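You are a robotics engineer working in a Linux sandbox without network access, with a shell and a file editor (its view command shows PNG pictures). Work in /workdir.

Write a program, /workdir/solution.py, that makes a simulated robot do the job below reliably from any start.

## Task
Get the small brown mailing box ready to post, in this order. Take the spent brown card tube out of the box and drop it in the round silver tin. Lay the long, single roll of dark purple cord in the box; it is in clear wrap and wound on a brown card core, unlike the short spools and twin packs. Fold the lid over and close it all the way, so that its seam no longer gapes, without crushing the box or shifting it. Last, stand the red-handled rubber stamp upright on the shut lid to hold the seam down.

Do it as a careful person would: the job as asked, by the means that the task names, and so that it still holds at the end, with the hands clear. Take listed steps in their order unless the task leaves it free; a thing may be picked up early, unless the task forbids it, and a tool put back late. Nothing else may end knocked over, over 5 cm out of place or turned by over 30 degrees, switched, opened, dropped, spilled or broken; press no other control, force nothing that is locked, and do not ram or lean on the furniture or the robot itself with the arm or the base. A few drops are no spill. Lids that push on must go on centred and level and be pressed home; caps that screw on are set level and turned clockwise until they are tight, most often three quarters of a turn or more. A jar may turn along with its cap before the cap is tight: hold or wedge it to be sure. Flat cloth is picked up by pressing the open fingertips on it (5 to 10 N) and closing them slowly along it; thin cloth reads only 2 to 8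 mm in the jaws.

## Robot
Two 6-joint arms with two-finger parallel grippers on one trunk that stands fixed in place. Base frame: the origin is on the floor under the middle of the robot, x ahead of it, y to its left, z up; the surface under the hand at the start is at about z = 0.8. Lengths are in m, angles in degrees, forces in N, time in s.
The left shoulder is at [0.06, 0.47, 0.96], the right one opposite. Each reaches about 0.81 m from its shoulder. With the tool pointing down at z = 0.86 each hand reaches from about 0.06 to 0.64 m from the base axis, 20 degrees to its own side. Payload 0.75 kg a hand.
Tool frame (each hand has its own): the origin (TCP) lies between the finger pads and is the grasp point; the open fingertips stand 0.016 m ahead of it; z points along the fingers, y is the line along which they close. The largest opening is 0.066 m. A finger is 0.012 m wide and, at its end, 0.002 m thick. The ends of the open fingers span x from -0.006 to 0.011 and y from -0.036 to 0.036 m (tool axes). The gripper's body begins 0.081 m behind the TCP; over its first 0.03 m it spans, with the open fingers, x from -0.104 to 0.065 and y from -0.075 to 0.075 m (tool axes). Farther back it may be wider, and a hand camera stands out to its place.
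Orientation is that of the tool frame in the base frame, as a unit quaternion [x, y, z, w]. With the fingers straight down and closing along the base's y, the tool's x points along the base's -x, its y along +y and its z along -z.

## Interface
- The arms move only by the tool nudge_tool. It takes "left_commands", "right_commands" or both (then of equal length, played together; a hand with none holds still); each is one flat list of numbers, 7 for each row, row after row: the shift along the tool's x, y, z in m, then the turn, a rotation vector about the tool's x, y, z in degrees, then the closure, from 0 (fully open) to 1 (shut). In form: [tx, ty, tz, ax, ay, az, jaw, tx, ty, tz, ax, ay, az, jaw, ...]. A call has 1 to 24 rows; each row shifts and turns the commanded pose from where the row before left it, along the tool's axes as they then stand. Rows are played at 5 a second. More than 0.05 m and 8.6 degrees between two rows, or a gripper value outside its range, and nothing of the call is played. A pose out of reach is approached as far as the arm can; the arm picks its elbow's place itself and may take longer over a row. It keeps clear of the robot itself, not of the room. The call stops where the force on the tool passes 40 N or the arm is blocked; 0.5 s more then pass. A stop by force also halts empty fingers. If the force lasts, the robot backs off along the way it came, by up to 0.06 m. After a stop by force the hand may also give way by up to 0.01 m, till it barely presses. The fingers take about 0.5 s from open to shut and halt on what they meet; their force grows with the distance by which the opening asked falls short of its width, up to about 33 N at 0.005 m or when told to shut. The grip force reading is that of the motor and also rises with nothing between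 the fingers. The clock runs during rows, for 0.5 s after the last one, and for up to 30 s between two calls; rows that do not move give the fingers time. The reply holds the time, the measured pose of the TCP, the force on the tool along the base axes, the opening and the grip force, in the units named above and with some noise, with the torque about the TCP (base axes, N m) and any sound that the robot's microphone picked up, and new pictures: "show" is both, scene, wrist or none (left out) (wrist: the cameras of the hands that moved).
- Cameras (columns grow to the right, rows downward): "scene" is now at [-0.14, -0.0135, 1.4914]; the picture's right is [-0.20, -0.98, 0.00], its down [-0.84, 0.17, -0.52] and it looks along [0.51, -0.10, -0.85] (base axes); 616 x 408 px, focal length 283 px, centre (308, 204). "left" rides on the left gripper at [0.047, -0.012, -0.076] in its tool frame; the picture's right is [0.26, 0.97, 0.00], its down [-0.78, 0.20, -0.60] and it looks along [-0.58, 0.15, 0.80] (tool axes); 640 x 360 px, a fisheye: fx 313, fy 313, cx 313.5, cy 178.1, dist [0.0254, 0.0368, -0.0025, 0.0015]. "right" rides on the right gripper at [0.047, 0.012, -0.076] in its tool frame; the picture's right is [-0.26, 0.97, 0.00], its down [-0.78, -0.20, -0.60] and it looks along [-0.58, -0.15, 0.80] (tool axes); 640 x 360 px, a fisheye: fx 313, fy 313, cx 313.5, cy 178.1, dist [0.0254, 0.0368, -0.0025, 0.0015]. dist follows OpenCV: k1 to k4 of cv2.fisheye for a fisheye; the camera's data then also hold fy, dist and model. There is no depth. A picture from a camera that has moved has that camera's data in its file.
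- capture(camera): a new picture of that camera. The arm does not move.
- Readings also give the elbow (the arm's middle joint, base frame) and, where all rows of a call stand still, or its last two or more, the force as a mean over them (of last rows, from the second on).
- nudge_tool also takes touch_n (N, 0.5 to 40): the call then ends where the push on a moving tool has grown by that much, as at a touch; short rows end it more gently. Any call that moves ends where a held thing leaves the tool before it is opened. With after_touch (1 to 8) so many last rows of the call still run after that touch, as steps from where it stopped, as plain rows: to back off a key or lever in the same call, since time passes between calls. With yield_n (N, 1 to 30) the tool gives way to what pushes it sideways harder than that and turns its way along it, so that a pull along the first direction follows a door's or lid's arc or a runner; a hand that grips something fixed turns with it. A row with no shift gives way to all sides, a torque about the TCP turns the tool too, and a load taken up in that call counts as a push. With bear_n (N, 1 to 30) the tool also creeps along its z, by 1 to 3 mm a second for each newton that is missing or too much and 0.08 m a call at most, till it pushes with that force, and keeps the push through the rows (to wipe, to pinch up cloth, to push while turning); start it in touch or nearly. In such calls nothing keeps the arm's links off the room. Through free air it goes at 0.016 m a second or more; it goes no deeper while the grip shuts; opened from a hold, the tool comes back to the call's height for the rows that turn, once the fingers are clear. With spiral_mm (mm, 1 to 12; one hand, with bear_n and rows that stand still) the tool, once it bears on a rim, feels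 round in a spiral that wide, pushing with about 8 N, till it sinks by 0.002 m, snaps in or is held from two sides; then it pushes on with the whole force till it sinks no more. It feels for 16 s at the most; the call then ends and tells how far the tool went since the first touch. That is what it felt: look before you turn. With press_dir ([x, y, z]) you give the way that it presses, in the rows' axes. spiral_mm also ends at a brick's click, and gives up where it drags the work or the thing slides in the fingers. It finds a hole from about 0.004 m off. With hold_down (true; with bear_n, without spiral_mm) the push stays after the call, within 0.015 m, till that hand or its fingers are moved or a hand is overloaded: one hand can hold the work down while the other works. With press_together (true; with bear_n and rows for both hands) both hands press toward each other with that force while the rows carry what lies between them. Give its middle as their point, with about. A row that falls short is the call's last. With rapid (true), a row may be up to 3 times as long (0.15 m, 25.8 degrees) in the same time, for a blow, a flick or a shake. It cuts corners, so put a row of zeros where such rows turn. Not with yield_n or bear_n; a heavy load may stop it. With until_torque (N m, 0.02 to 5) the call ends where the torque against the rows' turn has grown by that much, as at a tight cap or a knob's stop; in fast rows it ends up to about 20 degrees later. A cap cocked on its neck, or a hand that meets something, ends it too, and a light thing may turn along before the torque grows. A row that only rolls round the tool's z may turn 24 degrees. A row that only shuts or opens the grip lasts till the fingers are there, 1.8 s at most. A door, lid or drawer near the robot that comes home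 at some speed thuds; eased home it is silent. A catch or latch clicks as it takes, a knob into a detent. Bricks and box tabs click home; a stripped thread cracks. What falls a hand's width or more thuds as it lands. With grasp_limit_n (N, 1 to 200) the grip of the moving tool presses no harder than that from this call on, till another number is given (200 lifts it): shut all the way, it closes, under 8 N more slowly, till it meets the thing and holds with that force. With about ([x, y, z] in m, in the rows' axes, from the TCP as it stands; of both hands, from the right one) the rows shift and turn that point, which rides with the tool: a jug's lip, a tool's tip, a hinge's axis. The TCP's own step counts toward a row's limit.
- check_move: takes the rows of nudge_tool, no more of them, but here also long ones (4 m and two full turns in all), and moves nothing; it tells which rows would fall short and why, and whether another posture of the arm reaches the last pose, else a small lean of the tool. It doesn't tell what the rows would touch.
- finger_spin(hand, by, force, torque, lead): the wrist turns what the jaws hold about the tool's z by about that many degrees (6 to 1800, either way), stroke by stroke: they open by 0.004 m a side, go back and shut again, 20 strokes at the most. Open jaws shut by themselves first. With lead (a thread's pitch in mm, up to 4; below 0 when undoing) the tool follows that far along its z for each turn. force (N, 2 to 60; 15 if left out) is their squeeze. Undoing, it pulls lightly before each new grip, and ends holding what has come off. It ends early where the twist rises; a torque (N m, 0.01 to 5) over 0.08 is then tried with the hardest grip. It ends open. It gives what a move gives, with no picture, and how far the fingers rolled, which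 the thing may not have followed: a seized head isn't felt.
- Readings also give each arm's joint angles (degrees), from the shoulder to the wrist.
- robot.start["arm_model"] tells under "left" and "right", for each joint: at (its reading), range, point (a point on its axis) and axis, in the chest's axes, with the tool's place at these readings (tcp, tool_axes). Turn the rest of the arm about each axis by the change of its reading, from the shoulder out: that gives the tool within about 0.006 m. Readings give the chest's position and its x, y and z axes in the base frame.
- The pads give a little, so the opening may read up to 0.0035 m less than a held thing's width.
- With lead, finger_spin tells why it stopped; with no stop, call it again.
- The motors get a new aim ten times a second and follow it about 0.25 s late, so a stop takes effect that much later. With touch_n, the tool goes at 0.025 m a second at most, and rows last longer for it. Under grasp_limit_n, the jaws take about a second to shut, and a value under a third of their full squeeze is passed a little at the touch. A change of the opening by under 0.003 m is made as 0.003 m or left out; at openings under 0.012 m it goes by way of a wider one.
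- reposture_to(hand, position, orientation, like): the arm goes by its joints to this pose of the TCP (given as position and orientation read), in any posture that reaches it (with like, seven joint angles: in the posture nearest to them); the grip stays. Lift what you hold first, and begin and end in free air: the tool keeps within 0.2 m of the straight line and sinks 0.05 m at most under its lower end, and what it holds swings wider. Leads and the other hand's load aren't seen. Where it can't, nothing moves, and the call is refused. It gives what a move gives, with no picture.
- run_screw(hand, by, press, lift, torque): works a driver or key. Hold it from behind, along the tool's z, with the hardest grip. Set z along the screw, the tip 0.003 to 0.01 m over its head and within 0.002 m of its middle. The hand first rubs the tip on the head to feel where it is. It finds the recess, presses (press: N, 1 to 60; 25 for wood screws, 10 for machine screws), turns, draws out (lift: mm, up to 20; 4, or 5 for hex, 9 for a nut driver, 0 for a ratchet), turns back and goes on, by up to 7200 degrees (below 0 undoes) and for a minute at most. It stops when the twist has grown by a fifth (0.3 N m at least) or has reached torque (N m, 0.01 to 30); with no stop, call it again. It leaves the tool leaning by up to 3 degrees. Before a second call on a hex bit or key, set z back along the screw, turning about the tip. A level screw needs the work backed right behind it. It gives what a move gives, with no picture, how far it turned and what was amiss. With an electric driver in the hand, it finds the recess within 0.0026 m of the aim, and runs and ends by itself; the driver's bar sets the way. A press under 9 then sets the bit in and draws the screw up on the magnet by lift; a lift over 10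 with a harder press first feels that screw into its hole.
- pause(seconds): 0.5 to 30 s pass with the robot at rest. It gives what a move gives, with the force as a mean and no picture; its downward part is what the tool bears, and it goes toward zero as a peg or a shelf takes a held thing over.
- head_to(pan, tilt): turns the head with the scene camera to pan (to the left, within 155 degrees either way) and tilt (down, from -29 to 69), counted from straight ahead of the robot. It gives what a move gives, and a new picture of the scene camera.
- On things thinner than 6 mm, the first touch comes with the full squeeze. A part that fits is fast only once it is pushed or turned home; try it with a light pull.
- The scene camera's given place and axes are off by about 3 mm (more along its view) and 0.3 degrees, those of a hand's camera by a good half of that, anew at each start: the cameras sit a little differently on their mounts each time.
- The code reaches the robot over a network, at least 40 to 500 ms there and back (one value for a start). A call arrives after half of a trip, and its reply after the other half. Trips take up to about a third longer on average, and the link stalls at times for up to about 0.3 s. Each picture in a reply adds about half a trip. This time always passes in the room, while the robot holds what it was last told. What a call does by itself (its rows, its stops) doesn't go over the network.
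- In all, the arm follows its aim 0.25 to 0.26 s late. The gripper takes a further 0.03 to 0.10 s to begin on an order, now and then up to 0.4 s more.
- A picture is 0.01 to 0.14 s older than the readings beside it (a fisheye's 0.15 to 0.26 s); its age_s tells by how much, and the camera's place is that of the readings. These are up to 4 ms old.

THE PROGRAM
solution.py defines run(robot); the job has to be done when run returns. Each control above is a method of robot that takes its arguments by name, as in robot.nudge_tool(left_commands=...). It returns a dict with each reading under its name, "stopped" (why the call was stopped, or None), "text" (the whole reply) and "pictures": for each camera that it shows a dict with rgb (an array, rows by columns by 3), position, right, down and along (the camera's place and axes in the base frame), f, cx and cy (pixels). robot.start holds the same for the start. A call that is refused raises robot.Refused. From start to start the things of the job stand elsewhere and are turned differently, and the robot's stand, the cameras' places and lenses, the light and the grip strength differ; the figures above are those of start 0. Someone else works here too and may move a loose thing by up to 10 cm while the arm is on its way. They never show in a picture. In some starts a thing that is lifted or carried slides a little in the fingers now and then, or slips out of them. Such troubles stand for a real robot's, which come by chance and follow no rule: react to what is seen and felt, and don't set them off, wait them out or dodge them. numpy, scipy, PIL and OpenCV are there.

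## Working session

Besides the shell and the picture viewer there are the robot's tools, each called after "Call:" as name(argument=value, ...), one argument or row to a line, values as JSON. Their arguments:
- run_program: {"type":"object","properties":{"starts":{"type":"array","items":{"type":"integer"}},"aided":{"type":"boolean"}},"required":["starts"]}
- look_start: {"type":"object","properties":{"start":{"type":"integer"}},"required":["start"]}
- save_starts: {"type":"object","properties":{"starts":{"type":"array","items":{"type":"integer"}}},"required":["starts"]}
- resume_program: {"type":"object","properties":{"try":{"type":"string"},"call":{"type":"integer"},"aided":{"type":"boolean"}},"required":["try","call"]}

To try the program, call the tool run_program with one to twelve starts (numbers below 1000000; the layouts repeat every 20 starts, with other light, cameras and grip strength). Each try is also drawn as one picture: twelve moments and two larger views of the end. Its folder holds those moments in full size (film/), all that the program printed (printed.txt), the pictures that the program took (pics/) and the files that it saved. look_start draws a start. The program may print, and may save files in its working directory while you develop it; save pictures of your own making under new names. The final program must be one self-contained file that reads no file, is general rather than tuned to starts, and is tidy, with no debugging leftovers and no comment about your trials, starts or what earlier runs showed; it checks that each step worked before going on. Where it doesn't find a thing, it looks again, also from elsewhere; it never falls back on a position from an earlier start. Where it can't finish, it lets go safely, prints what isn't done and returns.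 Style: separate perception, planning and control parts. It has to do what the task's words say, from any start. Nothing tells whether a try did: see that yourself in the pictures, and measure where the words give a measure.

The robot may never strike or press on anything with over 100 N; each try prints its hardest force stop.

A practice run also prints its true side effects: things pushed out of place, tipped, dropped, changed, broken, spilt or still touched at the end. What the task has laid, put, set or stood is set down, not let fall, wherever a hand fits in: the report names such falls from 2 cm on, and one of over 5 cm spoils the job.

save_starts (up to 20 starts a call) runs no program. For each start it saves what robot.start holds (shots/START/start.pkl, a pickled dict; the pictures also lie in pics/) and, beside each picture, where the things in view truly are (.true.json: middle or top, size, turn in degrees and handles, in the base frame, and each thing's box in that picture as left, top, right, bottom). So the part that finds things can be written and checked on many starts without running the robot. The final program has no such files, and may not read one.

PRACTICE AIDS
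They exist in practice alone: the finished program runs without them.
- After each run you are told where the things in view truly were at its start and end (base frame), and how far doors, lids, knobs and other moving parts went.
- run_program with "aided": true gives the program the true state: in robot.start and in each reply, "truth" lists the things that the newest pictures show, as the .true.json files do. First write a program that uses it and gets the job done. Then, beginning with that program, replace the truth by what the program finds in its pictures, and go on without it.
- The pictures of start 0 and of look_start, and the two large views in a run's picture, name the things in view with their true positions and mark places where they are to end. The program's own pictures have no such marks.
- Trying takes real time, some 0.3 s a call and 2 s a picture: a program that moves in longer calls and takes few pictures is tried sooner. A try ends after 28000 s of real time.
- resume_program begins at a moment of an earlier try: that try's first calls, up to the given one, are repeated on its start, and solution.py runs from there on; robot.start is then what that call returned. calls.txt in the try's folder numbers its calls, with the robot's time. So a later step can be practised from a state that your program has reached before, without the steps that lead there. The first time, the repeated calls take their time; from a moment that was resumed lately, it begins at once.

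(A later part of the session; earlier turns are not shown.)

View /workdir/dev/m.png

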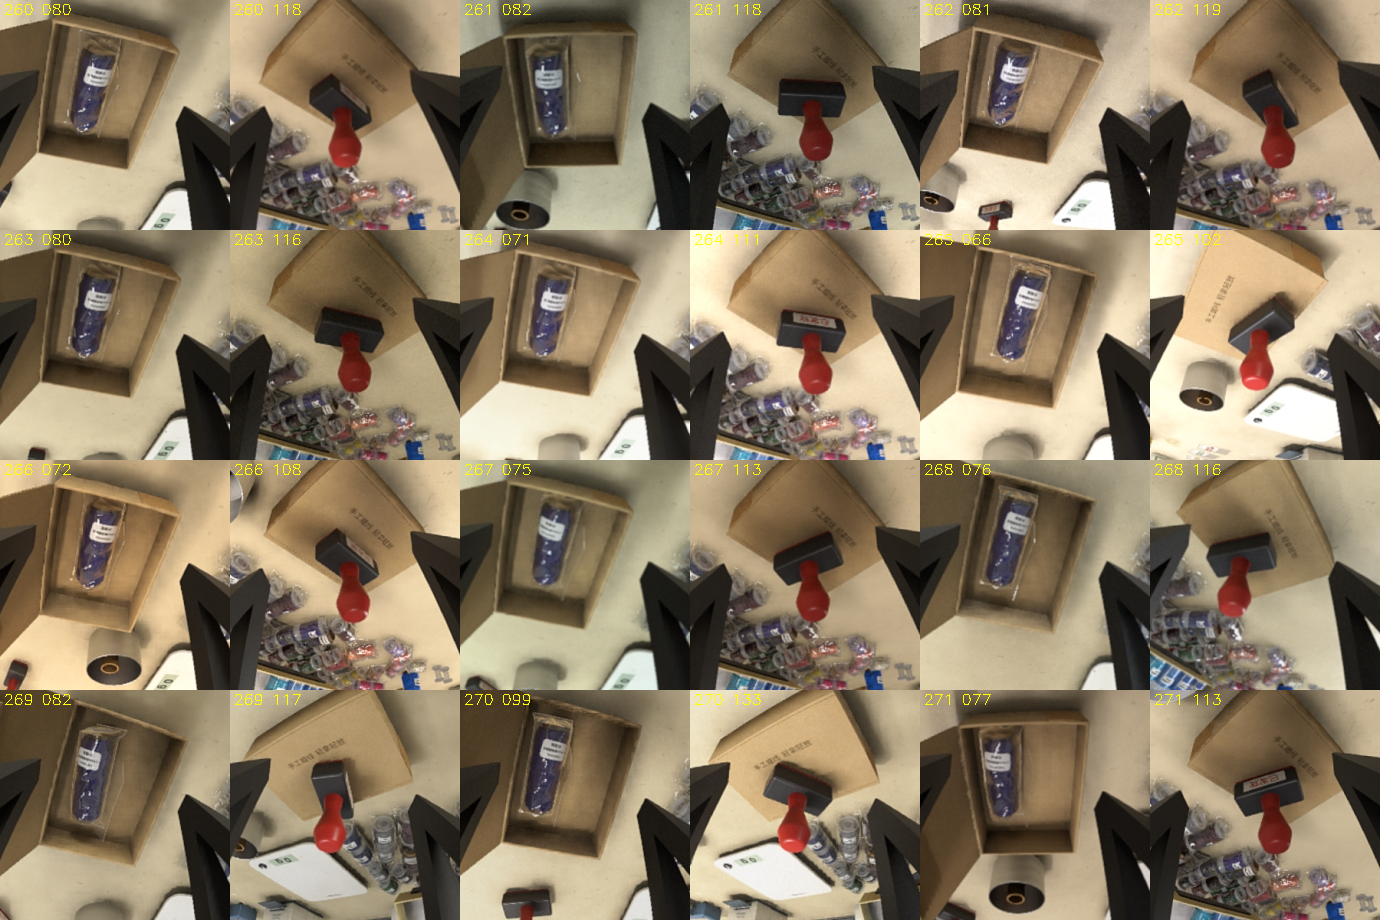

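Call:
run_program(
  starts=[272,273,274,275,276,277,278,279,280,285,288,290],
)

```text
start 272: the program ran to its end; ended at 238 s after 93 calls; force stops 0; side effects: none; picture: runs/055_start272/film.png
truly, at the start (base frame, m): spent card core middle [0.39, 0.0, 0.825], turned -90.0 degrees; scrap tin top [0.463, -0.249, 0.804], turned 11.0 degrees; wrapped purple cone middle [0.444, 0.176, 0.815], turned -90.0 degrees; mailing box top [0.39, 0.0, 0.804], turned 90.0 degrees; mailing box lid middle [0.318, 0.0, 0.901], turned to 110.0 degrees (shut 0.0, open 115.0); rubber stamp middle [0.344, -0.172, 0.839], turned 25.0 degrees; mailing box top top [0.314, 0.0, 0.905], turned 90.0 degrees; kraft mailing box middle [0.39, 0.0, 0.821], turned 90.0 degrees; scrap tin middle [0.463, -0.249, 0.825], turned 11.0 degrees; prussian blue cord spool middle [0.603, 0.118, 0.922], turned -90.0 degrees; whale-fall blue cord spool middle [0.603, 0.089, 0.922], turned -90.0 degrees; iceland blue cord spool middle [0.603, 0.148, 0.922], turned -90.0 degrees; jade blue cord spool middle [0.603, 0.059, 0.922], turned -90.0 degrees; navy twin pack middle [0.562, -0.06, 0.814], turned -93.0 degrees; wave blue cord spool middle [0.632, 0.118, 0.956], turned -90.0 degrees; moonlight blue cord spool middle [0.632, 0.088, 0.956], turned -90.0 degrees
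truly, at the end (base frame, m): spent card core middle [0.454, -0.254, 0.825], turned 179.0 degrees; scrap tin top [0.463, -0.249, 0.804], turned 11.0 degrees; wrapped purple cone middle [0.391, 0.001, 0.818], turned -177.0 degrees; mailing box top [0.391, 0.001, 0.804], turned 90.0 degrees; mailing box lid middle [0.4, 0.001, 0.842], turned to -0.0 degrees (shut 0.0, open 115.0); rubber stamp middle [0.407, -0.001, 0.883], turned 40.0 degrees; mailing box top top [0.406, 0.001, 0.844], turned 90.0 degrees; sponge middle [0.32, -0.6, 0.816]; scrap tin middle [0.463, -0.249, 0.825], turned 11.0 degrees; spray bottle trigger middle [0.388, -0.807, 1.025], turned to -0.0 degrees (shut 0.0, open 20.0); empty bobbin middle [0.535, 0.545, 0.822], turned 110.0 degrees; empty bobbin middle [0.525, 0.59, 0.822], turned 70.0 degrees; wrapped ivory spool middle [0.554, 0.443, 0.814], turned 46.0 degrees; wrapped coral spool middle [0.538, 0.336, 0.814], turned 72.0 degrees; red cord sample sachet middle [0.55, -0.565, 0.801], turned -86.0 degrees; wrapped lilac spool middle [0.527, 0.291, 0.814], turned 174.0 degrees
truly, parts that move: mailing box lid turns from 0 (shut) to 115 (open) degrees: 110 at the start, -0 to 110.1 on the way, -0 at the end; bench scale tare button slides from 0 (shut) to 2 (open) mm: -0 at the start, -0 to -0 on the way, -0 at the end; spray bottle trigger turns from 0 (shut) to 20 (open) degrees: -0 at the start, -0 to -0 on the way, -0 at the end; printer power switch turns from -12 (shut) to 12 (open) degrees: -12 at the start, -12 to -12 on the way, -12 at the end
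The box is ready to post.

start 273: the program ran to its end; ended at 259 s after 95 calls; force stops 0; side effects: none; picture: runs/055_start273/film.png
truly, at the start (base frame, m): spent card core middle [0.39, 0.0, 0.825], turned -90.0 degrees; scrap tin top [0.463, -0.257, 0.804], turned 7.0 degrees; wrapped purple cone middle [0.444, 0.176, 0.815], turned -90.0 degrees; mailing box top [0.39, 0.0, 0.804], turned 90.0 degrees; mailing box lid middle [0.318, 0.0, 0.901], turned to 110.0 degrees (shut 0.0, open 115.0); rubber stamp middle [0.343, -0.354, 0.839], turned -114.0 degrees; mailing box top top [0.314, 0.0, 0.905], turned 90.0 degrees; kraft mailing box middle [0.39, 0.0, 0.821], turned 90.0 degrees; scrap tin middle [0.463, -0.257, 0.825], turned 7.0 degrees; whale-fall blue cord spool middle [0.603, 0.089, 0.922], turned -90.0 degrees; jade blue cord spool middle [0.603, 0.059, 0.922], turned -90.0 degrees; bench scale tare button middle [0.544, -0.255, 0.819], slid to -0.0 (shut 0.0, open 0.002); prussian blue cord spool middle [0.603, 0.118, 0.922], turned -90.0 degrees; iceland blue cord spool middle [0.603, 0.148, 0.922], turned -90.0 degrees; kraft sample tray middle [0.62, 0.08, 0.944], turned -90.0 degrees; moonlight blue cord spool middle [0.632, 0.088, 0.956], turned -90.0 degrees
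truly, at the end (base frame, m): spent card core middle [0.458, -0.259, 0.825], turned -178.0 degrees; scrap tin top [0.463, -0.257, 0.804], turned 7.0 degrees; mailing box lid middle [0.403, -0.001, 0.842], turned to -0.0 degrees (shut 0.0, open 115.0); rubber stamp middle [0.41, -0.001, 0.883], turned -72.0 degrees; mailing box top top [0.408, -0.001, 0.844], turned 90.0 degrees; sponge middle [0.32, -0.6, 0.816]; scrap tin middle [0.463, -0.257, 0.825], turned 7.0 degrees; spray bottle trigger middle [0.388, -0.807, 1.025], turned to -0.0 degrees (shut 0.0, open 20.0); wrapped ivory spool middle [0.554, 0.444, 0.814], turned 46.0 degrees; wrapped coral spool middle [0.538, 0.336, 0.814], turned 72.0 degrees; wrapped lilac spool middle [0.527, 0.292, 0.814], turned 174.0 degrees; red cord sample sachet middle [0.55, -0.565, 0.801], turned -86.0 degrees; blue cord cone middle [0.605, 0.5, 0.862], turned -90.0 degrees; blossom twin pack middle [0.585, 0.389, 0.814], turned -52.0 degrees; green cord sample sachet middle [0.54, -0.645, 0.801], turned -96.0 degrees
truly, parts that move: mailing box lid turns from 0 (shut) to 115 (open) degrees: 110 at the start, -0 to 110.5 on the way, -0 at the end; bench scale tare button slides from 0 (shut) to 2 (open) mm: -0 at the start, -0 to -0 on the way, -0 at the end; spray bottle trigger turns from 0 (shut) to 20 (open) degrees: -0 at the start, -0 to -0 on the way, -0 at the end
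The box is ready to post.

start 274: the program ran to its end; ended at 264 s after 102 calls; force stops 0; side effects: none; picture: runs/055_start274/film.png
truly, at the start (base frame, m): spent card core middle [0.39, 0.0, 0.825], turned -90.0 degrees; scrap tin top [0.395, -0.237, 0.804], turned 3.0 degrees; wrapped purple cone middle [0.444, 0.176, 0.815], turned -90.0 degrees; mailing box top [0.39, 0.0, 0.804], turned 90.0 degrees; mailing box lid middle [0.318, 0.0, 0.901], turned to 110.0 degrees (shut 0.0, open 115.0); rubber stamp middle [0.451, -0.36, 0.839], turned 31.0 degrees; mailing box top top [0.314, 0.0, 0.905], turned 90.0 degrees; scrap tin middle [0.395, -0.237, 0.825], turned 3.0 degrees; kraft mailing box middle [0.39, 0.0, 0.821], turned 90.0 degrees; bench scale tare button middle [0.544, -0.255, 0.819], slid to -0.0 (shut 0.0, open 0.002); whale-fall blue cord spool middle [0.603, 0.089, 0.922], turned -90.0 degrees; prussian blue cord spool middle [0.603, 0.118, 0.922], turned -90.0 degrees; jade blue cord spool middle [0.603, 0.059, 0.922], turned -90.0 degrees; navy twin pack middle [0.562, -0.06, 0.814], turned -93.0 degrees; iceland blue cord spool middle [0.603, 0.148, 0.922], turned -90.0 degrees; kraft sample tray middle [0.62, 0.08, 0.944], turned -90.0 degrees
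truly, at the end (base frame, m): spent card core middle [0.39, -0.235, 0.825], turned 28.0 degrees; scrap tin top [0.395, -0.231, 0.804], turned 5.0 degrees; wrapped purple cone middle [0.373, -0.003, 0.822], turned -179.0 degrees; mailing box top [0.392, 0.0, 0.804], turned 90.0 degrees; mailing box lid middle [0.401, 0.0, 0.842], turned to -0.0 degrees (shut 0.0, open 115.0); rubber stamp middle [0.411, -0.001, 0.883], turned 76.0 degrees; mailing box top top [0.407, 0.0, 0.844], turned 90.0 degrees; sponge middle [0.32, -0.6, 0.816]; scrap tin middle [0.395, -0.231, 0.825], turned 5.0 degrees; spray bottle trigger middle [0.388, -0.807, 1.025], turned to -0.0 degrees (shut 0.0, open 20.0); wrapped ivory spool middle [0.554, 0.444, 0.814], turned 46.0 degrees; wrapped coral spool middle [0.538, 0.336, 0.814], turned 72.0 degrees; wrapped lilac spool middle [0.527, 0.292, 0.814], turned 174.0 degrees; red cord sample sachet middle [0.55, -0.565, 0.801], turned -86.0 degrees; blue cord cone middle [0.605, 0.5, 0.862], turned -90.0 degrees; blossom twin pack middle [0.585, 0.389, 0.814], turned -52.0 degrees
truly, parts that move: mailing box lid turns from 0 (shut) to 115 (open) degrees: 110 at the start, -0 to 110.2 on the way, -0 at the end; bench scale tare button slides from 0 (shut) to 2 (open) mm: -0 at the start, -0 to -0 on the way, -0 at the end; spray bottle trigger turns from 0 (shut) to 20 (open) degrees: -0 at the start, -0 to -0 on the way, -0 at the end; printer power switch turns from -12 (shut) to 12 (open) degrees: -12 at the start, -12 to -12 on the way, -12 at the end; print button slides from 0 (shut) to 2 (open) mm: -0 at the start, -0 to -0 on the way, -0 at the end
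The box is ready to post.

start 275: the program ran to its end; ended at 529 s after 223 calls; force stops 1, the hardest at 40 N; side effects: none; picture: runs/055_start275/film.png
truly, at the start (base frame, m): spent card core middle [0.39, 0.05, 0.825], turned -90.0 degrees; scrap tin top [0.296, -0.128, 0.804], turned -77.0 degrees; wrapped purple cone middle [0.444, 0.226, 0.815], turned -90.0 degrees; mailing box lid middle [0.318, 0.05, 0.901], turned to 110.0 degrees (shut 0.0, open 115.0); rubber stamp middle [0.394, -0.27, 0.839], turned 16.0 degrees; mailing box top top [0.314, 0.05, 0.905], turned 90.0 degrees; scrap tin middle [0.296, -0.128, 0.825], turned -77.0 degrees; kraft mailing box middle [0.39, 0.05, 0.821], turned 90.0 degrees; jade blue cord spool middle [0.603, 0.109, 0.922], turned -90.0 degrees; whale-fall blue cord spool middle [0.603, 0.139, 0.922], turned -90.0 degrees; prussian blue cord spool middle [0.603, 0.168, 0.922], turned -90.0 degrees; bench scale tare button middle [0.544, -0.205, 0.819], slid to -0.0 (shut 0.0, open 0.002); iceland blue cord spool middle [0.603, 0.198, 0.922], turned -90.0 degrees; kraft sample tray middle [0.62, 0.13, 0.944], turned -90.0 degrees; moonlight blue cord spool middle [0.632, 0.138, 0.956], turned -90.0 degrees; wrapped striped spool middle [0.557, 0.082, 0.813], turned -106.0 degrees
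truly, at the end (base frame, m): spent card core middle [0.288, -0.134, 0.825], turned -145.0 degrees; scrap tin top [0.296, -0.128, 0.804], turned -77.0 degrees; mailing box top [0.391, 0.047, 0.804], turned 90.0 degrees; mailing box lid middle [0.4, 0.047, 0.842], turned to -0.0 degrees (shut 0.0, open 115.0); rubber stamp middle [0.413, 0.054, 0.883], turned 17.0 degrees; mailing box top top [0.406, 0.047, 0.844], turned 90.0 degrees; sponge middle [0.32, -0.55, 0.816]; spray bottle trigger middle [0.388, -0.757, 1.025], turned to -0.0 degrees (shut 0.0, open 20.0); wrapped coral spool middle [0.538, 0.386, 0.814], turned 72.0 degrees; wrapped lilac spool middle [0.527, 0.341, 0.814], turned 174.0 degrees; scrap tin middle [0.296, -0.128, 0.825], turned -77.0 degrees; red cord sample sachet middle [0.55, -0.515, 0.801], turned -86.0 degrees; spray bottle middle [0.42, -0.775, 0.935], turned -30.0 degrees; wrapped ivory spool middle [0.554, 0.493, 0.814], turned 46.0 degrees; empty bobbin middle [0.535, 0.595, 0.822], turned 110.0 degrees; green cord sample sachet middle [0.54, -0.595, 0.801], turned -96.0 degrees
truly, parts that move: mailing box lid turns from 0 (shut) to 115 (open) degrees: 110 at the start, -0 to 110.1 on the way, -0 at the end; bench scale tare button slides from 0 (shut) to 2 (open) mm: -0 at the start, -0 to -0 on the way, -0 at the end; spray bottle trigger turns from 0 (shut) to 20 (open) degrees: -0 at the start, -0 to -0 on the way, -0 at the end; printer power switch turns from -12 (shut) to 12 (open) degrees: -12 at the start, -12 to -12 on the way, -12 at the end
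The box is ready to post.

start 276: the program ran to its end; ended at 246 s after 89 calls; force stops 0; side effects: none; picture: runs/055_start276/film.png
truly, at the start (base frame, m): spent card core middle [0.39, 0.0, 0.825], turned -90.0 degrees; scrap tin top [0.408, -0.288, 0.804], turned 116.0 degrees; wrapped purple cone middle [0.444, 0.176, 0.815], turned -90.0 degrees; mailing box top [0.39, 0.0, 0.804], turned 90.0 degrees; mailing box lid middle [0.318, 0.0, 0.901], turned to 110.0 degrees (shut 0.0, open 115.0); rubber stamp middle [0.329, -0.186, 0.839], turned -121.0 degrees; mailing box top top [0.314, 0.0, 0.905], turned 90.0 degrees; scrap tin middle [0.408, -0.288, 0.825], turned 116.0 degrees; kraft mailing box middle [0.39, 0.0, 0.821], turned 90.0 degrees; bench scale tare button middle [0.544, -0.255, 0.819], slid to -0.0 (shut 0.0, open 0.002); whale-fall blue cord spool middle [0.603, 0.089, 0.922], turned -90.0 degrees; prussian blue cord spool middle [0.603, 0.118, 0.922], turned -90.0 degrees; jade blue cord spool middle [0.603, 0.059, 0.922], turned -90.0 degrees; iceland blue cord spool middle [0.603, 0.148, 0.922], turned -90.0 degrees; kraft sample tray middle [0.62, 0.08, 0.944], turned -90.0 degrees; moonlight blue cord spool middle [0.632, 0.088, 0.956], turned -90.0 degrees
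truly, at the end (base frame, m): spent card core middle [0.404, -0.29, 0.825], turned 180.0 degrees; scrap tin top [0.408, -0.288, 0.804], turned 116.0 degrees; wrapped purple cone middle [0.39, 0.003, 0.821], turned -177.0 degrees; mailing box top [0.392, 0.002, 0.804], turned 90.0 degrees; mailing box lid middle [0.401, 0.002, 0.842], turned to -0.0 degrees (shut 0.0, open 115.0); rubber stamp middle [0.407, 0.004, 0.883], turned -105.0 degrees; mailing box top top [0.407, 0.002, 0.844], turned 90.0 degrees; sponge middle [0.32, -0.6, 0.816]; scrap tin middle [0.408, -0.288, 0.825], turned 116.0 degrees; wrapped ivory spool middle [0.554, 0.444, 0.814], turned 46.0 degrees; wrapped coral spool middle [0.538, 0.336, 0.814], turned 72.0 degrees; wrapped lilac spool middle [0.527, 0.292, 0.814], turned 174.0 degrees; red cord sample sachet middle [0.55, -0.565, 0.801], turned -86.0 degrees; blue cord cone middle [0.605, 0.5, 0.862], turned -90.0 degrees; blossom twin pack middle [0.585, 0.389, 0.814], turned -52.0 degrees; green cord sample sachet middle [0.54, -0.645, 0.801], turned -96.0 degrees
truly, parts that move: mailing box lid turns from 0 (shut) to 115 (open) degrees: 110 at the start, -0 to 110.1 on the way, -0 at the end; bench scale tare button slides from 0 (shut) to 2 (open) mm: -0 at the start, -0 to -0 on the way, -0 at the end; spray bottle trigger turns from 0 (shut) to 20 (open) degrees: -0 at the start, -0 to -0 on the way, -0 at the end
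The box is ready to post.

start 277: the program ran to its end; ended at 240 s after 92 calls; force stops 0; side effects: none; picture: runs/055_start277/film.png
truly, at the start (base frame, m): spent card core middle [0.39, 0.05, 0.825], turned -90.0 degrees; scrap tin top [0.417, -0.159, 0.804], turned 1.0 degrees; wrapped purple cone middle [0.444, 0.226, 0.815], turned -90.0 degrees; mailing box top [0.39, 0.05, 0.804], turned 90.0 degrees; mailing box lid middle [0.318, 0.05, 0.901], turned to 110.0 degrees (shut 0.0, open 115.0); rubber stamp middle [0.346, -0.078, 0.839], turned 81.0 degrees; mailing box top top [0.314, 0.05, 0.905], turned 90.0 degrees; iceland blue cord spool middle [0.603, 0.198, 0.922], turned -90.0 degrees; prussian blue cord spool middle [0.603, 0.168, 0.922], turned -90.0 degrees; scrap tin middle [0.417, -0.159, 0.825], turned 1.0 degrees; whale-fall blue cord spool middle [0.603, 0.139, 0.922], turned -90.0 degrees; sea blue cord spool middle [0.632, 0.197, 0.956], turned -90.0 degrees; wave blue cord spool middle [0.632, 0.168, 0.956], turned -90.0 degrees; jade blue cord spool middle [0.603, 0.109, 0.922], turned -90.0 degrees; moonlight blue cord spool middle [0.632, 0.138, 0.956], turned -90.0 degrees; kraft mailing box middle [0.39, 0.05, 0.821], turned 90.0 degrees
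truly, at the end (base frame, m): spent card core middle [0.413, -0.162, 0.825], turned -137.0 degrees; mailing box top [0.393, 0.048, 0.804], turned 90.0 degrees; mailing box lid middle [0.402, 0.048, 0.842], turned to -0.0 degrees (shut 0.0, open 115.0); rubber stamp middle [0.415, 0.044, 0.883], turned 97.0 degrees; mailing box top top [0.408, 0.048, 0.844], turned 90.0 degrees; sponge middle [0.32, -0.55, 0.816]; spray bottle trigger middle [0.388, -0.757, 1.025], turned to -0.0 degrees (shut 0.0, open 20.0); wrapped coral spool middle [0.538, 0.386, 0.814], turned 72.0 degrees; wrapped lilac spool middle [0.527, 0.341, 0.814], turned 174.0 degrees; wrapped ivory spool middle [0.554, 0.493, 0.814], turned 46.0 degrees; red cord sample sachet middle [0.55, -0.515, 0.801], turned -86.0 degrees; spray bottle middle [0.42, -0.775, 0.935], turned -30.0 degrees; empty bobbin middle [0.525, 0.64, 0.822], turned 70.0 degrees; scrap tin middle [0.417, -0.159, 0.825], turned 1.0 degrees; green cord sample sachet middle [0.54, -0.595, 0.801], turned -96.0 degrees; blossom twin pack middle [0.585, 0.439, 0.814], turned -52.0 degrees
truly, parts that move: mailing box lid turns from 0 (shut) to 115 (open) degrees: 110 at the start, -0 to 110.4 on the way, -0 at the end; bench scale tare button slides from 0 (shut) to 2 (open) mm: -0 at the start, -0 to -0 on the way, -0 at the end; spray bottle trigger turns from 0 (shut) to 20 (open) degrees: -0 at the start, -0 to -0 on the way, -0 at the end
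The box is ready to post.

start 278: the program ran to its end; ended at 278 s after 99 calls; force stops 0; side effects: none; picture: runs/055_start278/film.png
truly, at the start (base frame, m): spent card core middle [0.39, 0.05, 0.825], turned -90.0 degrees; scrap tin top [0.421, -0.076, 0.804], turned 13.0 degrees; wrapped purple cone middle [0.444, 0.226, 0.815], turned -90.0 degrees; mailing box top [0.39, 0.05, 0.804], turned 90.0 degrees; mailing box lid middle [0.318, 0.05, 0.901], turned to 110.0 degrees (shut 0.0, open 115.0); rubber stamp middle [0.38, -0.212, 0.839], turned 82.0 degrees; mailing box top top [0.314, 0.05, 0.905], turned 90.0 degrees; scrap tin middle [0.421, -0.076, 0.825], turned 13.0 degrees; kraft mailing box middle [0.39, 0.05, 0.821], turned 90.0 degrees; prussian blue cord spool middle [0.603, 0.168, 0.922], turned -90.0 degrees; iceland blue cord spool middle [0.603, 0.198, 0.922], turned -90.0 degrees; whale-fall blue cord spool middle [0.603, 0.139, 0.922], turned -90.0 degrees; jade blue cord spool middle [0.603, 0.109, 0.922], turned -90.0 degrees; wave blue cord spool middle [0.632, 0.168, 0.956], turned -90.0 degrees; sea blue cord spool middle [0.632, 0.197, 0.956], turned -90.0 degrees; moonlight blue cord spool middle [0.632, 0.138, 0.956], turned -90.0 degrees
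truly, at the end (base frame, m): spent card core middle [0.42, -0.084, 0.825], turned -151.0 degrees; mailing box lid middle [0.404, 0.048, 0.842], turned to -0.0 degrees (shut 0.0, open 115.0); rubber stamp middle [0.421, 0.049, 0.883], turned 81.0 degrees; mailing box top top [0.41, 0.048, 0.844], turned 90.0 degrees; sponge middle [0.32, -0.55, 0.816]; spray bottle trigger middle [0.388, -0.757, 1.025], turned to -0.0 degrees (shut 0.0, open 20.0); wrapped coral spool middle [0.538, 0.386, 0.814], turned 72.0 degrees; wrapped lilac spool middle [0.527, 0.341, 0.814], turned 174.0 degrees; wrapped ivory spool middle [0.554, 0.493, 0.814], turned 46.0 degrees; red cord sample sachet middle [0.55, -0.515, 0.801], turned -86.0 degrees; spray bottle middle [0.42, -0.775, 0.935], turned -30.0 degrees; green cord sample sachet middle [0.54, -0.595, 0.801], turned -96.0 degrees; blossom twin pack middle [0.585, 0.439, 0.814], turned -52.0 degrees; blue cord cone middle [0.605, 0.55, 0.862], turned -90.0 degrees
truly, parts that move: mailing box lid turns from 0 (shut) to 115 (open) degrees: 110 at the start, -0 to 111.1 on the way, -0 at the end; bench scale tare button slides from 0 (shut) to 2 (open) mm: -0 at the start, -0 to -0 on the way, -0 at the end; spray bottle trigger turns from 0 (shut) to 20 (open) degrees: -0 at the start, -0 to -0 on the way, -0 at the end
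The box is ready to post.

start 279: the program ran to its end; ended at 256 s after 96 calls; force stops 0; side effects: none; picture: runs/055_start279/film.png
truly, at the start (base frame, m): spent card core middle [0.39, 0.05, 0.825], turned -90.0 degrees; scrap tin top [0.319, -0.092, 0.804], turned 7.0 degrees; wrapped purple cone middle [0.444, 0.226, 0.815], turned -90.0 degrees; mailing box top [0.39, 0.05, 0.804], turned 90.0 degrees; mailing box lid middle [0.318, 0.05, 0.901], turned to 110.0 degrees (shut 0.0, open 115.0); rubber stamp middle [0.344, -0.358, 0.839], turned 59.0 degrees; mailing box top top [0.314, 0.05, 0.905], turned 90.0 degrees; scrap tin middle [0.319, -0.092, 0.825], turned 7.0 degrees; kraft mailing box middle [0.39, 0.05, 0.821], turned 90.0 degrees; bench scale tare button middle [0.544, -0.205, 0.819], slid to -0.0 (shut 0.0, open 0.002); navy twin pack middle [0.562, -0.01, 0.814], turned -93.0 degrees; jade blue cord spool middle [0.603, 0.109, 0.922], turned -90.0 degrees; whale-fall blue cord spool middle [0.603, 0.139, 0.922], turned -90.0 degrees; prussian blue cord spool middle [0.603, 0.168, 0.922], turned -90.0 degrees; iceland blue cord spool middle [0.603, 0.198, 0.922], turned -90.0 degrees; kraft sample tray middle [0.62, 0.13, 0.944], turned -90.0 degrees
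truly, at the end (base frame, m): spent card core middle [0.314, -0.099, 0.825], turned -135.0 degrees; scrap tin top [0.319, -0.092, 0.804], turned 7.0 degrees; mailing box top [0.39, 0.05, 0.804], turned 90.0 degrees; mailing box lid middle [0.399, 0.05, 0.842], turned to -0.0 degrees (shut 0.0, open 115.0); rubber stamp middle [0.41, 0.055, 0.883], turned 72.0 degrees; mailing box top top [0.405, 0.05, 0.844], turned 90.0 degrees; sponge middle [0.32, -0.55, 0.816]; spray bottle trigger middle [0.388, -0.757, 1.025], turned to -0.0 degrees (shut 0.0, open 20.0); wrapped coral spool middle [0.538, 0.386, 0.814], turned 72.0 degrees; wrapped lilac spool middle [0.527, 0.341, 0.814], turned 174.0 degrees; wrapped ivory spool middle [0.554, 0.493, 0.814], turned 46.0 degrees; red cord sample sachet middle [0.55, -0.515, 0.801], turned -86.0 degrees; spray bottle middle [0.42, -0.775, 0.935], turned -30.0 degrees; empty bobbin middle [0.535, 0.595, 0.822], turned 110.0 degrees; green cord sample sachet middle [0.54, -0.595, 0.801], turned -96.0 degrees; empty bobbin middle [0.525, 0.64, 0.822], turned 70.0 degrees
truly, parts that move: mailing box lid turns from 0 (shut) to 115 (open) degrees: 110 at the start, -0 to 110.1 on the way, -0 at the end; bench scale tare button slides from 0 (shut) to 2 (open) mm: -0 at the start, -0 to -0 on the way, -0 at the end; spray bottle trigger turns from 0 (shut) to 20 (open) degrees: -0 at the start, -0 to -0 on the way, -0 at the end
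The box is ready to post.

start 280: the program ran to its end; ended at 259 s after 103 calls; force stops 0; side effects: none; picture: runs/055_start280/film.png
truly, at the start (base frame, m): spent card core middle [0.39, 0.0, 0.825], turned -90.0 degrees; scrap tin top [0.449, -0.274, 0.804], turned -103.0 degrees; wrapped purple cone middle [0.444, 0.176, 0.815], turned -90.0 degrees; mailing box top [0.39, 0.0, 0.804], turned 90.0 degrees; mailing box lid middle [0.318, 0.0, 0.901], turned to 110.0 degrees (shut 0.0, open 115.0); rubber stamp middle [0.276, -0.201, 0.839], turned -111.0 degrees; mailing box top top [0.314, 0.0, 0.905], turned 90.0 degrees; kraft mailing box middle [0.39, 0.0, 0.821], turned 90.0 degrees; scrap tin middle [0.449, -0.274, 0.825], turned -103.0 degrees; prussian blue cord spool middle [0.603, 0.118, 0.922], turned -90.0 degrees; whale-fall blue cord spool middle [0.603, 0.089, 0.922], turned -90.0 degrees; iceland blue cord spool middle [0.603, 0.148, 0.922], turned -90.0 degrees; jade blue cord spool middle [0.603, 0.059, 0.922], turned -90.0 degrees; wave blue cord spool middle [0.632, 0.118, 0.956], turned -90.0 degrees; moonlight blue cord spool middle [0.632, 0.088, 0.956], turned -90.0 degrees; sea blue cord spool middle [0.632, 0.147, 0.956], turned -90.0 degrees
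truly, at the end (base frame, m): spent card core middle [0.442, -0.275, 0.825], turned -176.0 degrees; scrap tin top [0.449, -0.274, 0.804], turned -103.0 degrees; mailing box top [0.391, 0.0, 0.804], turned 90.0 degrees; mailing box lid middle [0.4, 0.0, 0.842], turned to -0.0 degrees (shut 0.0, open 115.0); rubber stamp middle [0.408, 0.0, 0.883], turned -94.0 degrees; mailing box top top [0.406, 0.0, 0.844], turned 90.0 degrees; sponge middle [0.32, -0.6, 0.816]; scrap tin middle [0.449, -0.274, 0.825], turned -103.0 degrees; spray bottle trigger middle [0.388, -0.807, 1.025], turned to -0.0 degrees (shut 0.0, open 20.0); empty bobbin middle [0.535, 0.545, 0.822], turned 110.0 degrees; empty bobbin middle [0.525, 0.59, 0.822], turned 70.0 degrees; wrapped ivory spool middle [0.554, 0.443, 0.814], turned 46.0 degrees; wrapped coral spool middle [0.538, 0.336, 0.814], turned 72.0 degrees; wrapped lilac spool middle [0.527, 0.291, 0.814], turned 174.0 degrees; red cord sample sachet middle [0.55, -0.565, 0.801], turned -86.0 degrees; blue cord cone middle [0.605, 0.5, 0.862], turned -90.0 degrees
truly, parts that move: mailing box lid turns from 0 (shut) to 115 (open) degrees: 110 at the start, -0 to 110.1 on the way, -0 at the end; bench scale tare button slides from 0 (shut) to 2 (open) mm: -0 at the start, -0 to -0 on the way, -0 at the end; spray bottle trigger turns from 0 (shut) to 20 (open) degrees: -0 at the start, -0 to -0 on the way, -0 at the end
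The box is ready to post.

start 285: the program ran to its end; ended at 233 s after 90 calls; force stops 0; side effects: none; picture: runs/055_start285/film.png
truly, at the start (base frame, m): spent card core middle [0.39, 0.1, 0.825], turned -90.0 degrees; scrap tin top [0.412, -0.088, 0.804], turned -139.0 degrees; wrapped purple cone middle [0.444, 0.276, 0.815], turned -90.0 degrees; mailing box top [0.39, 0.1, 0.804], turned 90.0 degrees; mailing box lid middle [0.318, 0.1, 0.901], turned to 110.0 degrees (shut 0.0, open 115.0); rubber stamp middle [0.3, -0.183, 0.839], turned 72.0 degrees; mailing box top top [0.314, 0.1, 0.905], turned 90.0 degrees; kraft mailing box middle [0.39, 0.1, 0.821], turned 90.0 degrees; prussian blue cord spool middle [0.603, 0.218, 0.922], turned -90.0 degrees; iceland blue cord spool middle [0.603, 0.248, 0.922], turned -90.0 degrees; whale-fall blue cord spool middle [0.603, 0.189, 0.922], turned -90.0 degrees; jade blue cord spool middle [0.603, 0.159, 0.922], turned -90.0 degrees; wave blue cord spool middle [0.632, 0.218, 0.956], turned -90.0 degrees; sea blue cord spool middle [0.632, 0.247, 0.956], turned -90.0 degrees; moonlight blue cord spool middle [0.632, 0.188, 0.956], turned -90.0 degrees; kraft sample tray middle [0.62, 0.18, 0.944], turned -90.0 degrees
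truly, at the end (base frame, m): spent card core middle [0.415, -0.092, 0.825], turned -28.0 degrees; scrap tin top [0.412, -0.088, 0.804], turned -139.0 degrees; mailing box top [0.394, 0.098, 0.804], turned 90.0 degrees; mailing box lid middle [0.403, 0.098, 0.842], turned to -0.0 degrees (shut 0.0, open 115.0); rubber stamp middle [0.414, 0.093, 0.883], turned 71.0 degrees; mailing box top top [0.409, 0.098, 0.844], turned 90.0 degrees; sponge middle [0.32, -0.5, 0.816]; spray bottle trigger middle [0.388, -0.707, 1.025], turned to -0.0 degrees (shut 0.0, open 20.0); spray bottle middle [0.42, -0.725, 0.935], turned -30.0 degrees; wrapped lilac spool middle [0.527, 0.392, 0.814], turned 174.0 degrees; wrapped coral spool middle [0.538, 0.436, 0.814], turned 72.0 degrees; red cord sample sachet middle [0.55, -0.465, 0.801], turned -86.0 degrees; green cord sample sachet middle [0.54, -0.545, 0.801], turned -96.0 degrees; wrapped ivory spool middle [0.554, 0.544, 0.814], turned 46.0 degrees; empty bobbin middle [0.535, 0.645, 0.822], turned 110.0 degrees; blossom twin pack middle [0.585, 0.489, 0.814], turned -52.0 degrees
truly, parts that move: mailing box lid turns from 0 (shut) to 115 (open) degrees: 110 at the start, -0 to 110.2 on the way, -0 at the end; bench scale tare button slides from 0 (shut) to 2 (open) mm: -0 at the start, -0 to -0 on the way, -0 at the end; spray bottle trigger turns from 0 (shut) to 20 (open) degrees: -0 at the start, -0 to -0 on the way, -0 at the end
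The box is ready to post.

start 288: the program ran to its end; ended at 241 s after 94 calls; force stops 0; side effects: none; picture: runs/055_start288/film.png
truly, at the start (base frame, m): spent card core middle [0.39, 0.1, 0.825], turned -90.0 degrees; scrap tin top [0.444, -0.169, 0.804], turned 177.0 degrees; wrapped purple cone middle [0.444, 0.276, 0.815], turned -90.0 degrees; mailing box top [0.39, 0.1, 0.804], turned 90.0 degrees; mailing box lid middle [0.318, 0.1, 0.901], turned to 110.0 degrees (shut 0.0, open 115.0); rubber stamp middle [0.266, -0.222, 0.839], turned 49.0 degrees; mailing box top top [0.314, 0.1, 0.905], turned 90.0 degrees; kraft mailing box middle [0.39, 0.1, 0.821], turned 90.0 degrees; scrap tin middle [0.444, -0.169, 0.825], turned 177.0 degrees; whale-fall blue cord spool middle [0.603, 0.189, 0.922], turned -90.0 degrees; jade blue cord spool middle [0.603, 0.159, 0.922], turned -90.0 degrees; prussian blue cord spool middle [0.603, 0.218, 0.922], turned -90.0 degrees; iceland blue cord spool middle [0.603, 0.248, 0.922], turned -90.0 degrees; moonlight blue cord spool middle [0.632, 0.188, 0.956], turned -90.0 degrees; wave blue cord spool middle [0.632, 0.218, 0.956], turned -90.0 degrees; kraft sample tray middle [0.62, 0.18, 0.944], turned -90.0 degrees
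truly, at the end (base frame, m): spent card core middle [0.451, -0.164, 0.826], turned -159.0 degrees; scrap tin top [0.444, -0.169, 0.804], turned 177.0 degrees; mailing box top [0.392, 0.099, 0.804], turned 90.0 degrees; mailing box lid middle [0.401, 0.099, 0.842], turned to -0.0 degrees (shut 0.0, open 115.0); rubber stamp middle [0.414, 0.103, 0.883], turned 169.0 degrees; mailing box top top [0.407, 0.099, 0.844], turned 90.0 degrees; sponge middle [0.32, -0.5, 0.816]; spray bottle trigger middle [0.388, -0.707, 1.025], turned to -0.0 degrees (shut 0.0, open 20.0); spray bottle middle [0.42, -0.725, 0.935], turned -30.0 degrees; wrapped lilac spool middle [0.527, 0.391, 0.814], turned 174.0 degrees; wrapped coral spool middle [0.538, 0.436, 0.814], turned 72.0 degrees; red cord sample sachet middle [0.55, -0.465, 0.801], turned -86.0 degrees; green cord sample sachet middle [0.54, -0.545, 0.801], turned -96.0 degrees; wrapped ivory spool middle [0.554, 0.543, 0.814], turned 46.0 degrees; scrap tin middle [0.444, -0.169, 0.825], turned 177.0 degrees; blossom twin pack middle [0.585, 0.489, 0.814], turned -52.0 degrees
truly, parts that move: mailing box lid turns from 0 (shut) to 115 (open) degrees: 110 at the start, -0 to 110.4 on the way, -0 at the end; bench scale tare button slides from 0 (shut) to 2 (open) mm: -0 at the start, -0 to -0 on the way, -0 at the end; spray bottle trigger turns from 0 (shut) to 20 (open) degrees: -0 at the start, -0 to -0 on the way, -0 at the end
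The box is ready to post.

start 290: the program ran to its end; ended at 346 s after 134 calls; force stops 0; side effects: none; picture: runs/055_start290/film.png
truly, at the start (base frame, m): spent card core middle [0.39, 0.1, 0.825], turned -90.0 degrees; scrap tin top [0.442, -0.182, 0.804], turned 84.0 degrees; wrapped purple cone middle [0.444, 0.276, 0.815], turned -90.0 degrees; mailing box top [0.39, 0.1, 0.804], turned 90.0 degrees; mailing box lid middle [0.318, 0.1, 0.901], turned to 110.0 degrees (shut 0.0, open 115.0); rubber stamp middle [0.381, -0.069, 0.839], turned 18.0 degrees; mailing box top top [0.314, 0.1, 0.905], turned 90.0 degrees; kraft mailing box middle [0.39, 0.1, 0.821], turned 90.0 degrees; scrap tin middle [0.442, -0.182, 0.825], turned 84.0 degrees; whale-fall blue cord spool middle [0.603, 0.189, 0.922], turned -90.0 degrees; prussian blue cord spool middle [0.603, 0.218, 0.922], turned -90.0 degrees; jade blue cord spool middle [0.603, 0.159, 0.922], turned -90.0 degrees; bench scale tare button middle [0.544, -0.155, 0.819], slid to -0.0 (shut 0.0, open 0.002); iceland blue cord spool middle [0.603, 0.248, 0.922], turned -90.0 degrees; moonlight blue cord spool middle [0.632, 0.188, 0.956], turned -90.0 degrees; wave blue cord spool middle [0.632, 0.218, 0.956], turned -90.0 degrees
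truly, at the end (base frame, m): spent card core middle [0.434, -0.183, 0.825], turned -107.0 degrees; mailing box top [0.393, 0.099, 0.804], turned 90.0 degrees; mailing box lid middle [0.402, 0.099, 0.842], turned to -0.0 degrees (shut 0.0, open 115.0); rubber stamp middle [0.411, 0.098, 0.883], turned 33.0 degrees; mailing box top top [0.408, 0.099, 0.844], turned 90.0 degrees; sponge middle [0.32, -0.5, 0.816]; spray bottle trigger middle [0.388, -0.707, 1.025], turned to -0.0 degrees (shut 0.0, open 20.0); spray bottle middle [0.42, -0.725, 0.935], turned -30.0 degrees; wrapped lilac spool middle [0.527, 0.392, 0.814], turned 174.0 degrees; wrapped coral spool middle [0.538, 0.436, 0.814], turned 72.0 degrees; red cord sample sachet middle [0.55, -0.465, 0.801], turned -86.0 degrees; green cord sample sachet middle [0.54, -0.545, 0.801], turned -96.0 degrees; scrap tin middle [0.441, -0.181, 0.825], turned 84.0 degrees; wrapped ivory spool middle [0.554, 0.544, 0.814], turned 46.0 degrees; blossom twin pack middle [0.585, 0.489, 0.814], turned -52.0 degrees; yellow cord sample sachet middle [0.55, -0.625, 0.801], turned -81.0 degrees
truly, parts that move: mailing box lid turns from 0 (shut) to 115 (open) degrees: 110 at the start, -0 to 110.2 on the way, -0 at the end; bench scale tare button slides from 0 (shut) to 2 (open) mm: -0 at the start, -0 to -0 on the way, -0 at the end; spray bottle trigger turns from 0 (shut) to 20 (open) degrees: -0 at the start, -0 to -0 on the way, -0 at the end; printer power switch turns from -12 (shut) to 12 (open) degrees: -12 at the start, -12 to -12 on the way, -12 at the end
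The box is ready to post.
```

```bash
cd /workdir; ls runs/054_start270 runs/054_start270/pics | head -80; head -c 3000 runs/054_start270/calls.txt
```

```text
runs/054_start270:
calls.txt
film
film.png
pics
printed.txt
solution.py

runs/054_start270/pics:
000_left.json
000_left.png
000_right.json
000_right.png
000_scene.json
000_scene.png
004_scene.json
004_scene.png
007_right.json
007_right.png
008_scene.json
008_scene.png
010_right.json
010_right.png
014_right.json
014_right.png
023_right.json
023_right.png
031_scene.json
031_scene.png
032_scene.json
032_scene.png
035_right.json
035_right.png
039_right.json
039_right.png
049_right.json
049_right.png
058_right.json
058_right.png
062_left.json
062_left.png
063_scene.json
063_scene.png
065_left.json
065_left.png
069_left.json
069_left.png
088_left.json
088_left.png
090_scene.json
090_scene.png
095_scene.json
095_scene.png
096_scene.json
096_scene.png
099_left.json
099_left.png
110_left.json
110_left.png
111_scene.json
111_scene.png
112_scene.json
112_scene.png
114_left.json
114_left.png
117_left.json
117_left.png
123_left.json
123_left.png
133_left.json
133_left.png
1 2.4 s nudge_tool
2 6.3 s nudge_tool
3 7.5 s head_to
4 23.7 s nudge_tool
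5 24.4 s nudge_tool
6 25.5 s head_to
7 28.1 s nudge_tool
8 28.9 s nudge_tool
9 38.3 s nudge_tool
10 40.0 s nudge_tool
11 40.7 s nudge_tool
12 42.0 s nudge_tool
13 43.6 s nudge_tool
14 45.8 s nudge_tool
15 47.1 s nudge_tool
16 52.9 s nudge_tool
17 54.0 s nudge_tool
18 54.7 s nudge_tool
19 57.0 s nudge_tool
20 58.0 s nudge_tool
21 60.5 s nudge_tool
22 62.1 s nudge_tool
23 64.9 s nudge_tool
24 65.9 s head_to
25 67.5 s head_to
26 69.1 s nudge_tool
27 70.7 s nudge_tool
28 71.4 s nudge_tool
29 78.4 s nudge_tool
30 80.0 s nudge_tool
31 80.8 s nudge_tool
32 82.3 s nudge_tool
33 83.9 s nudge_tool
34 84.8 s nudge_tool
35 85.8 s nudge_tool
36 87.6 s nudge_tool
37 88.9 s nudge_tool
38 90.9 s nudge_tool
39 91.6 s nudge_tool
40 94.3 s nudge_tool
41 96.8 s nudge_tool
42 98.4 s nudge_tool
43 101.2 s nudge_tool
44 102.9 s nudge_tool
45 104.5 s nudge_tool
46 105.2 s nudge_tool
47 112.9 s nudge_tool
48 116.8 s nudge_tool
49 117.5 s nudge_tool
50 118.6 s head_to
51 124.2 s nudge_tool
52 124.9 s nudge_tool
53 132.0 s nudge_tool
54 132.8 s nudge_tool
55 134.1 s nudge_tool
56 135.2 s nudge_tool
57 137.8 s nudge_tool
58 139.0 s nudge_tool
59 140.3 s nudge_tool
60 142.0 s nudge_tool
61 143.3 s nudge_tool
62 144.7 s nudge_tool
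63 146.1 s nudge_tool
64 147.5 s nudge_tool
65 148.5 s nudge_tool
66 150.1 s nudge_tool
67 151.4 s nudge_tool
68 152.8 s nudge_tool
69 154.1 s nudge_tool
70 154.9 s nudge_tool
71 155.7 s nudge_tool
72 156.9 s head_to
73 158.8 s nudge_tool
74 161.2 s nudge_tool
75 162.2 s nudge_tool
76 164.7 s nudge_tool
77 165.8 s head_to
78 167.3 s head_to
79 169.3 s nudge_tool
80 170.5 s nudge_tool
81 171.2 s nudge_tool
82 182.9 s nudge_tool
83 186.1 s nudge_tool
84 191.5 s nudge_tool
85 195.8 s nudge_tool
86 197.4 s nudge_tool
87 199.2 s nudge_tool
88 201.4 s nudge_tool
89 202.8 s nudge_tool
90 203.5 s nudge_tool
91 204.6 s head_to
92 207.1 s head_to
93 210.2 s nudge_tool
94 211.0 s nudge_tool
95 218.2 s nudge_tool
96 219.0 s nudge_tool
97 220.3 s nudge_tool
98 221.9 s nudge_tool
99 224.1 s nudge_tool
100 225.4 s nudge_tool
101 229.3 s nudge_tool
102 230.0 s nudge_tool
103 233.0 s nudge_tool
104 234.2 s nudge_tool
105 237.1 s nudge_tool
106 238.2 s nudge_tool
107 240.0 s nudge_tool
108 241.5 s nudge_tool
109 242.6 s nudge_tool
110 243.4 s nudge_tool
111 252.0 s nudge_tool
```

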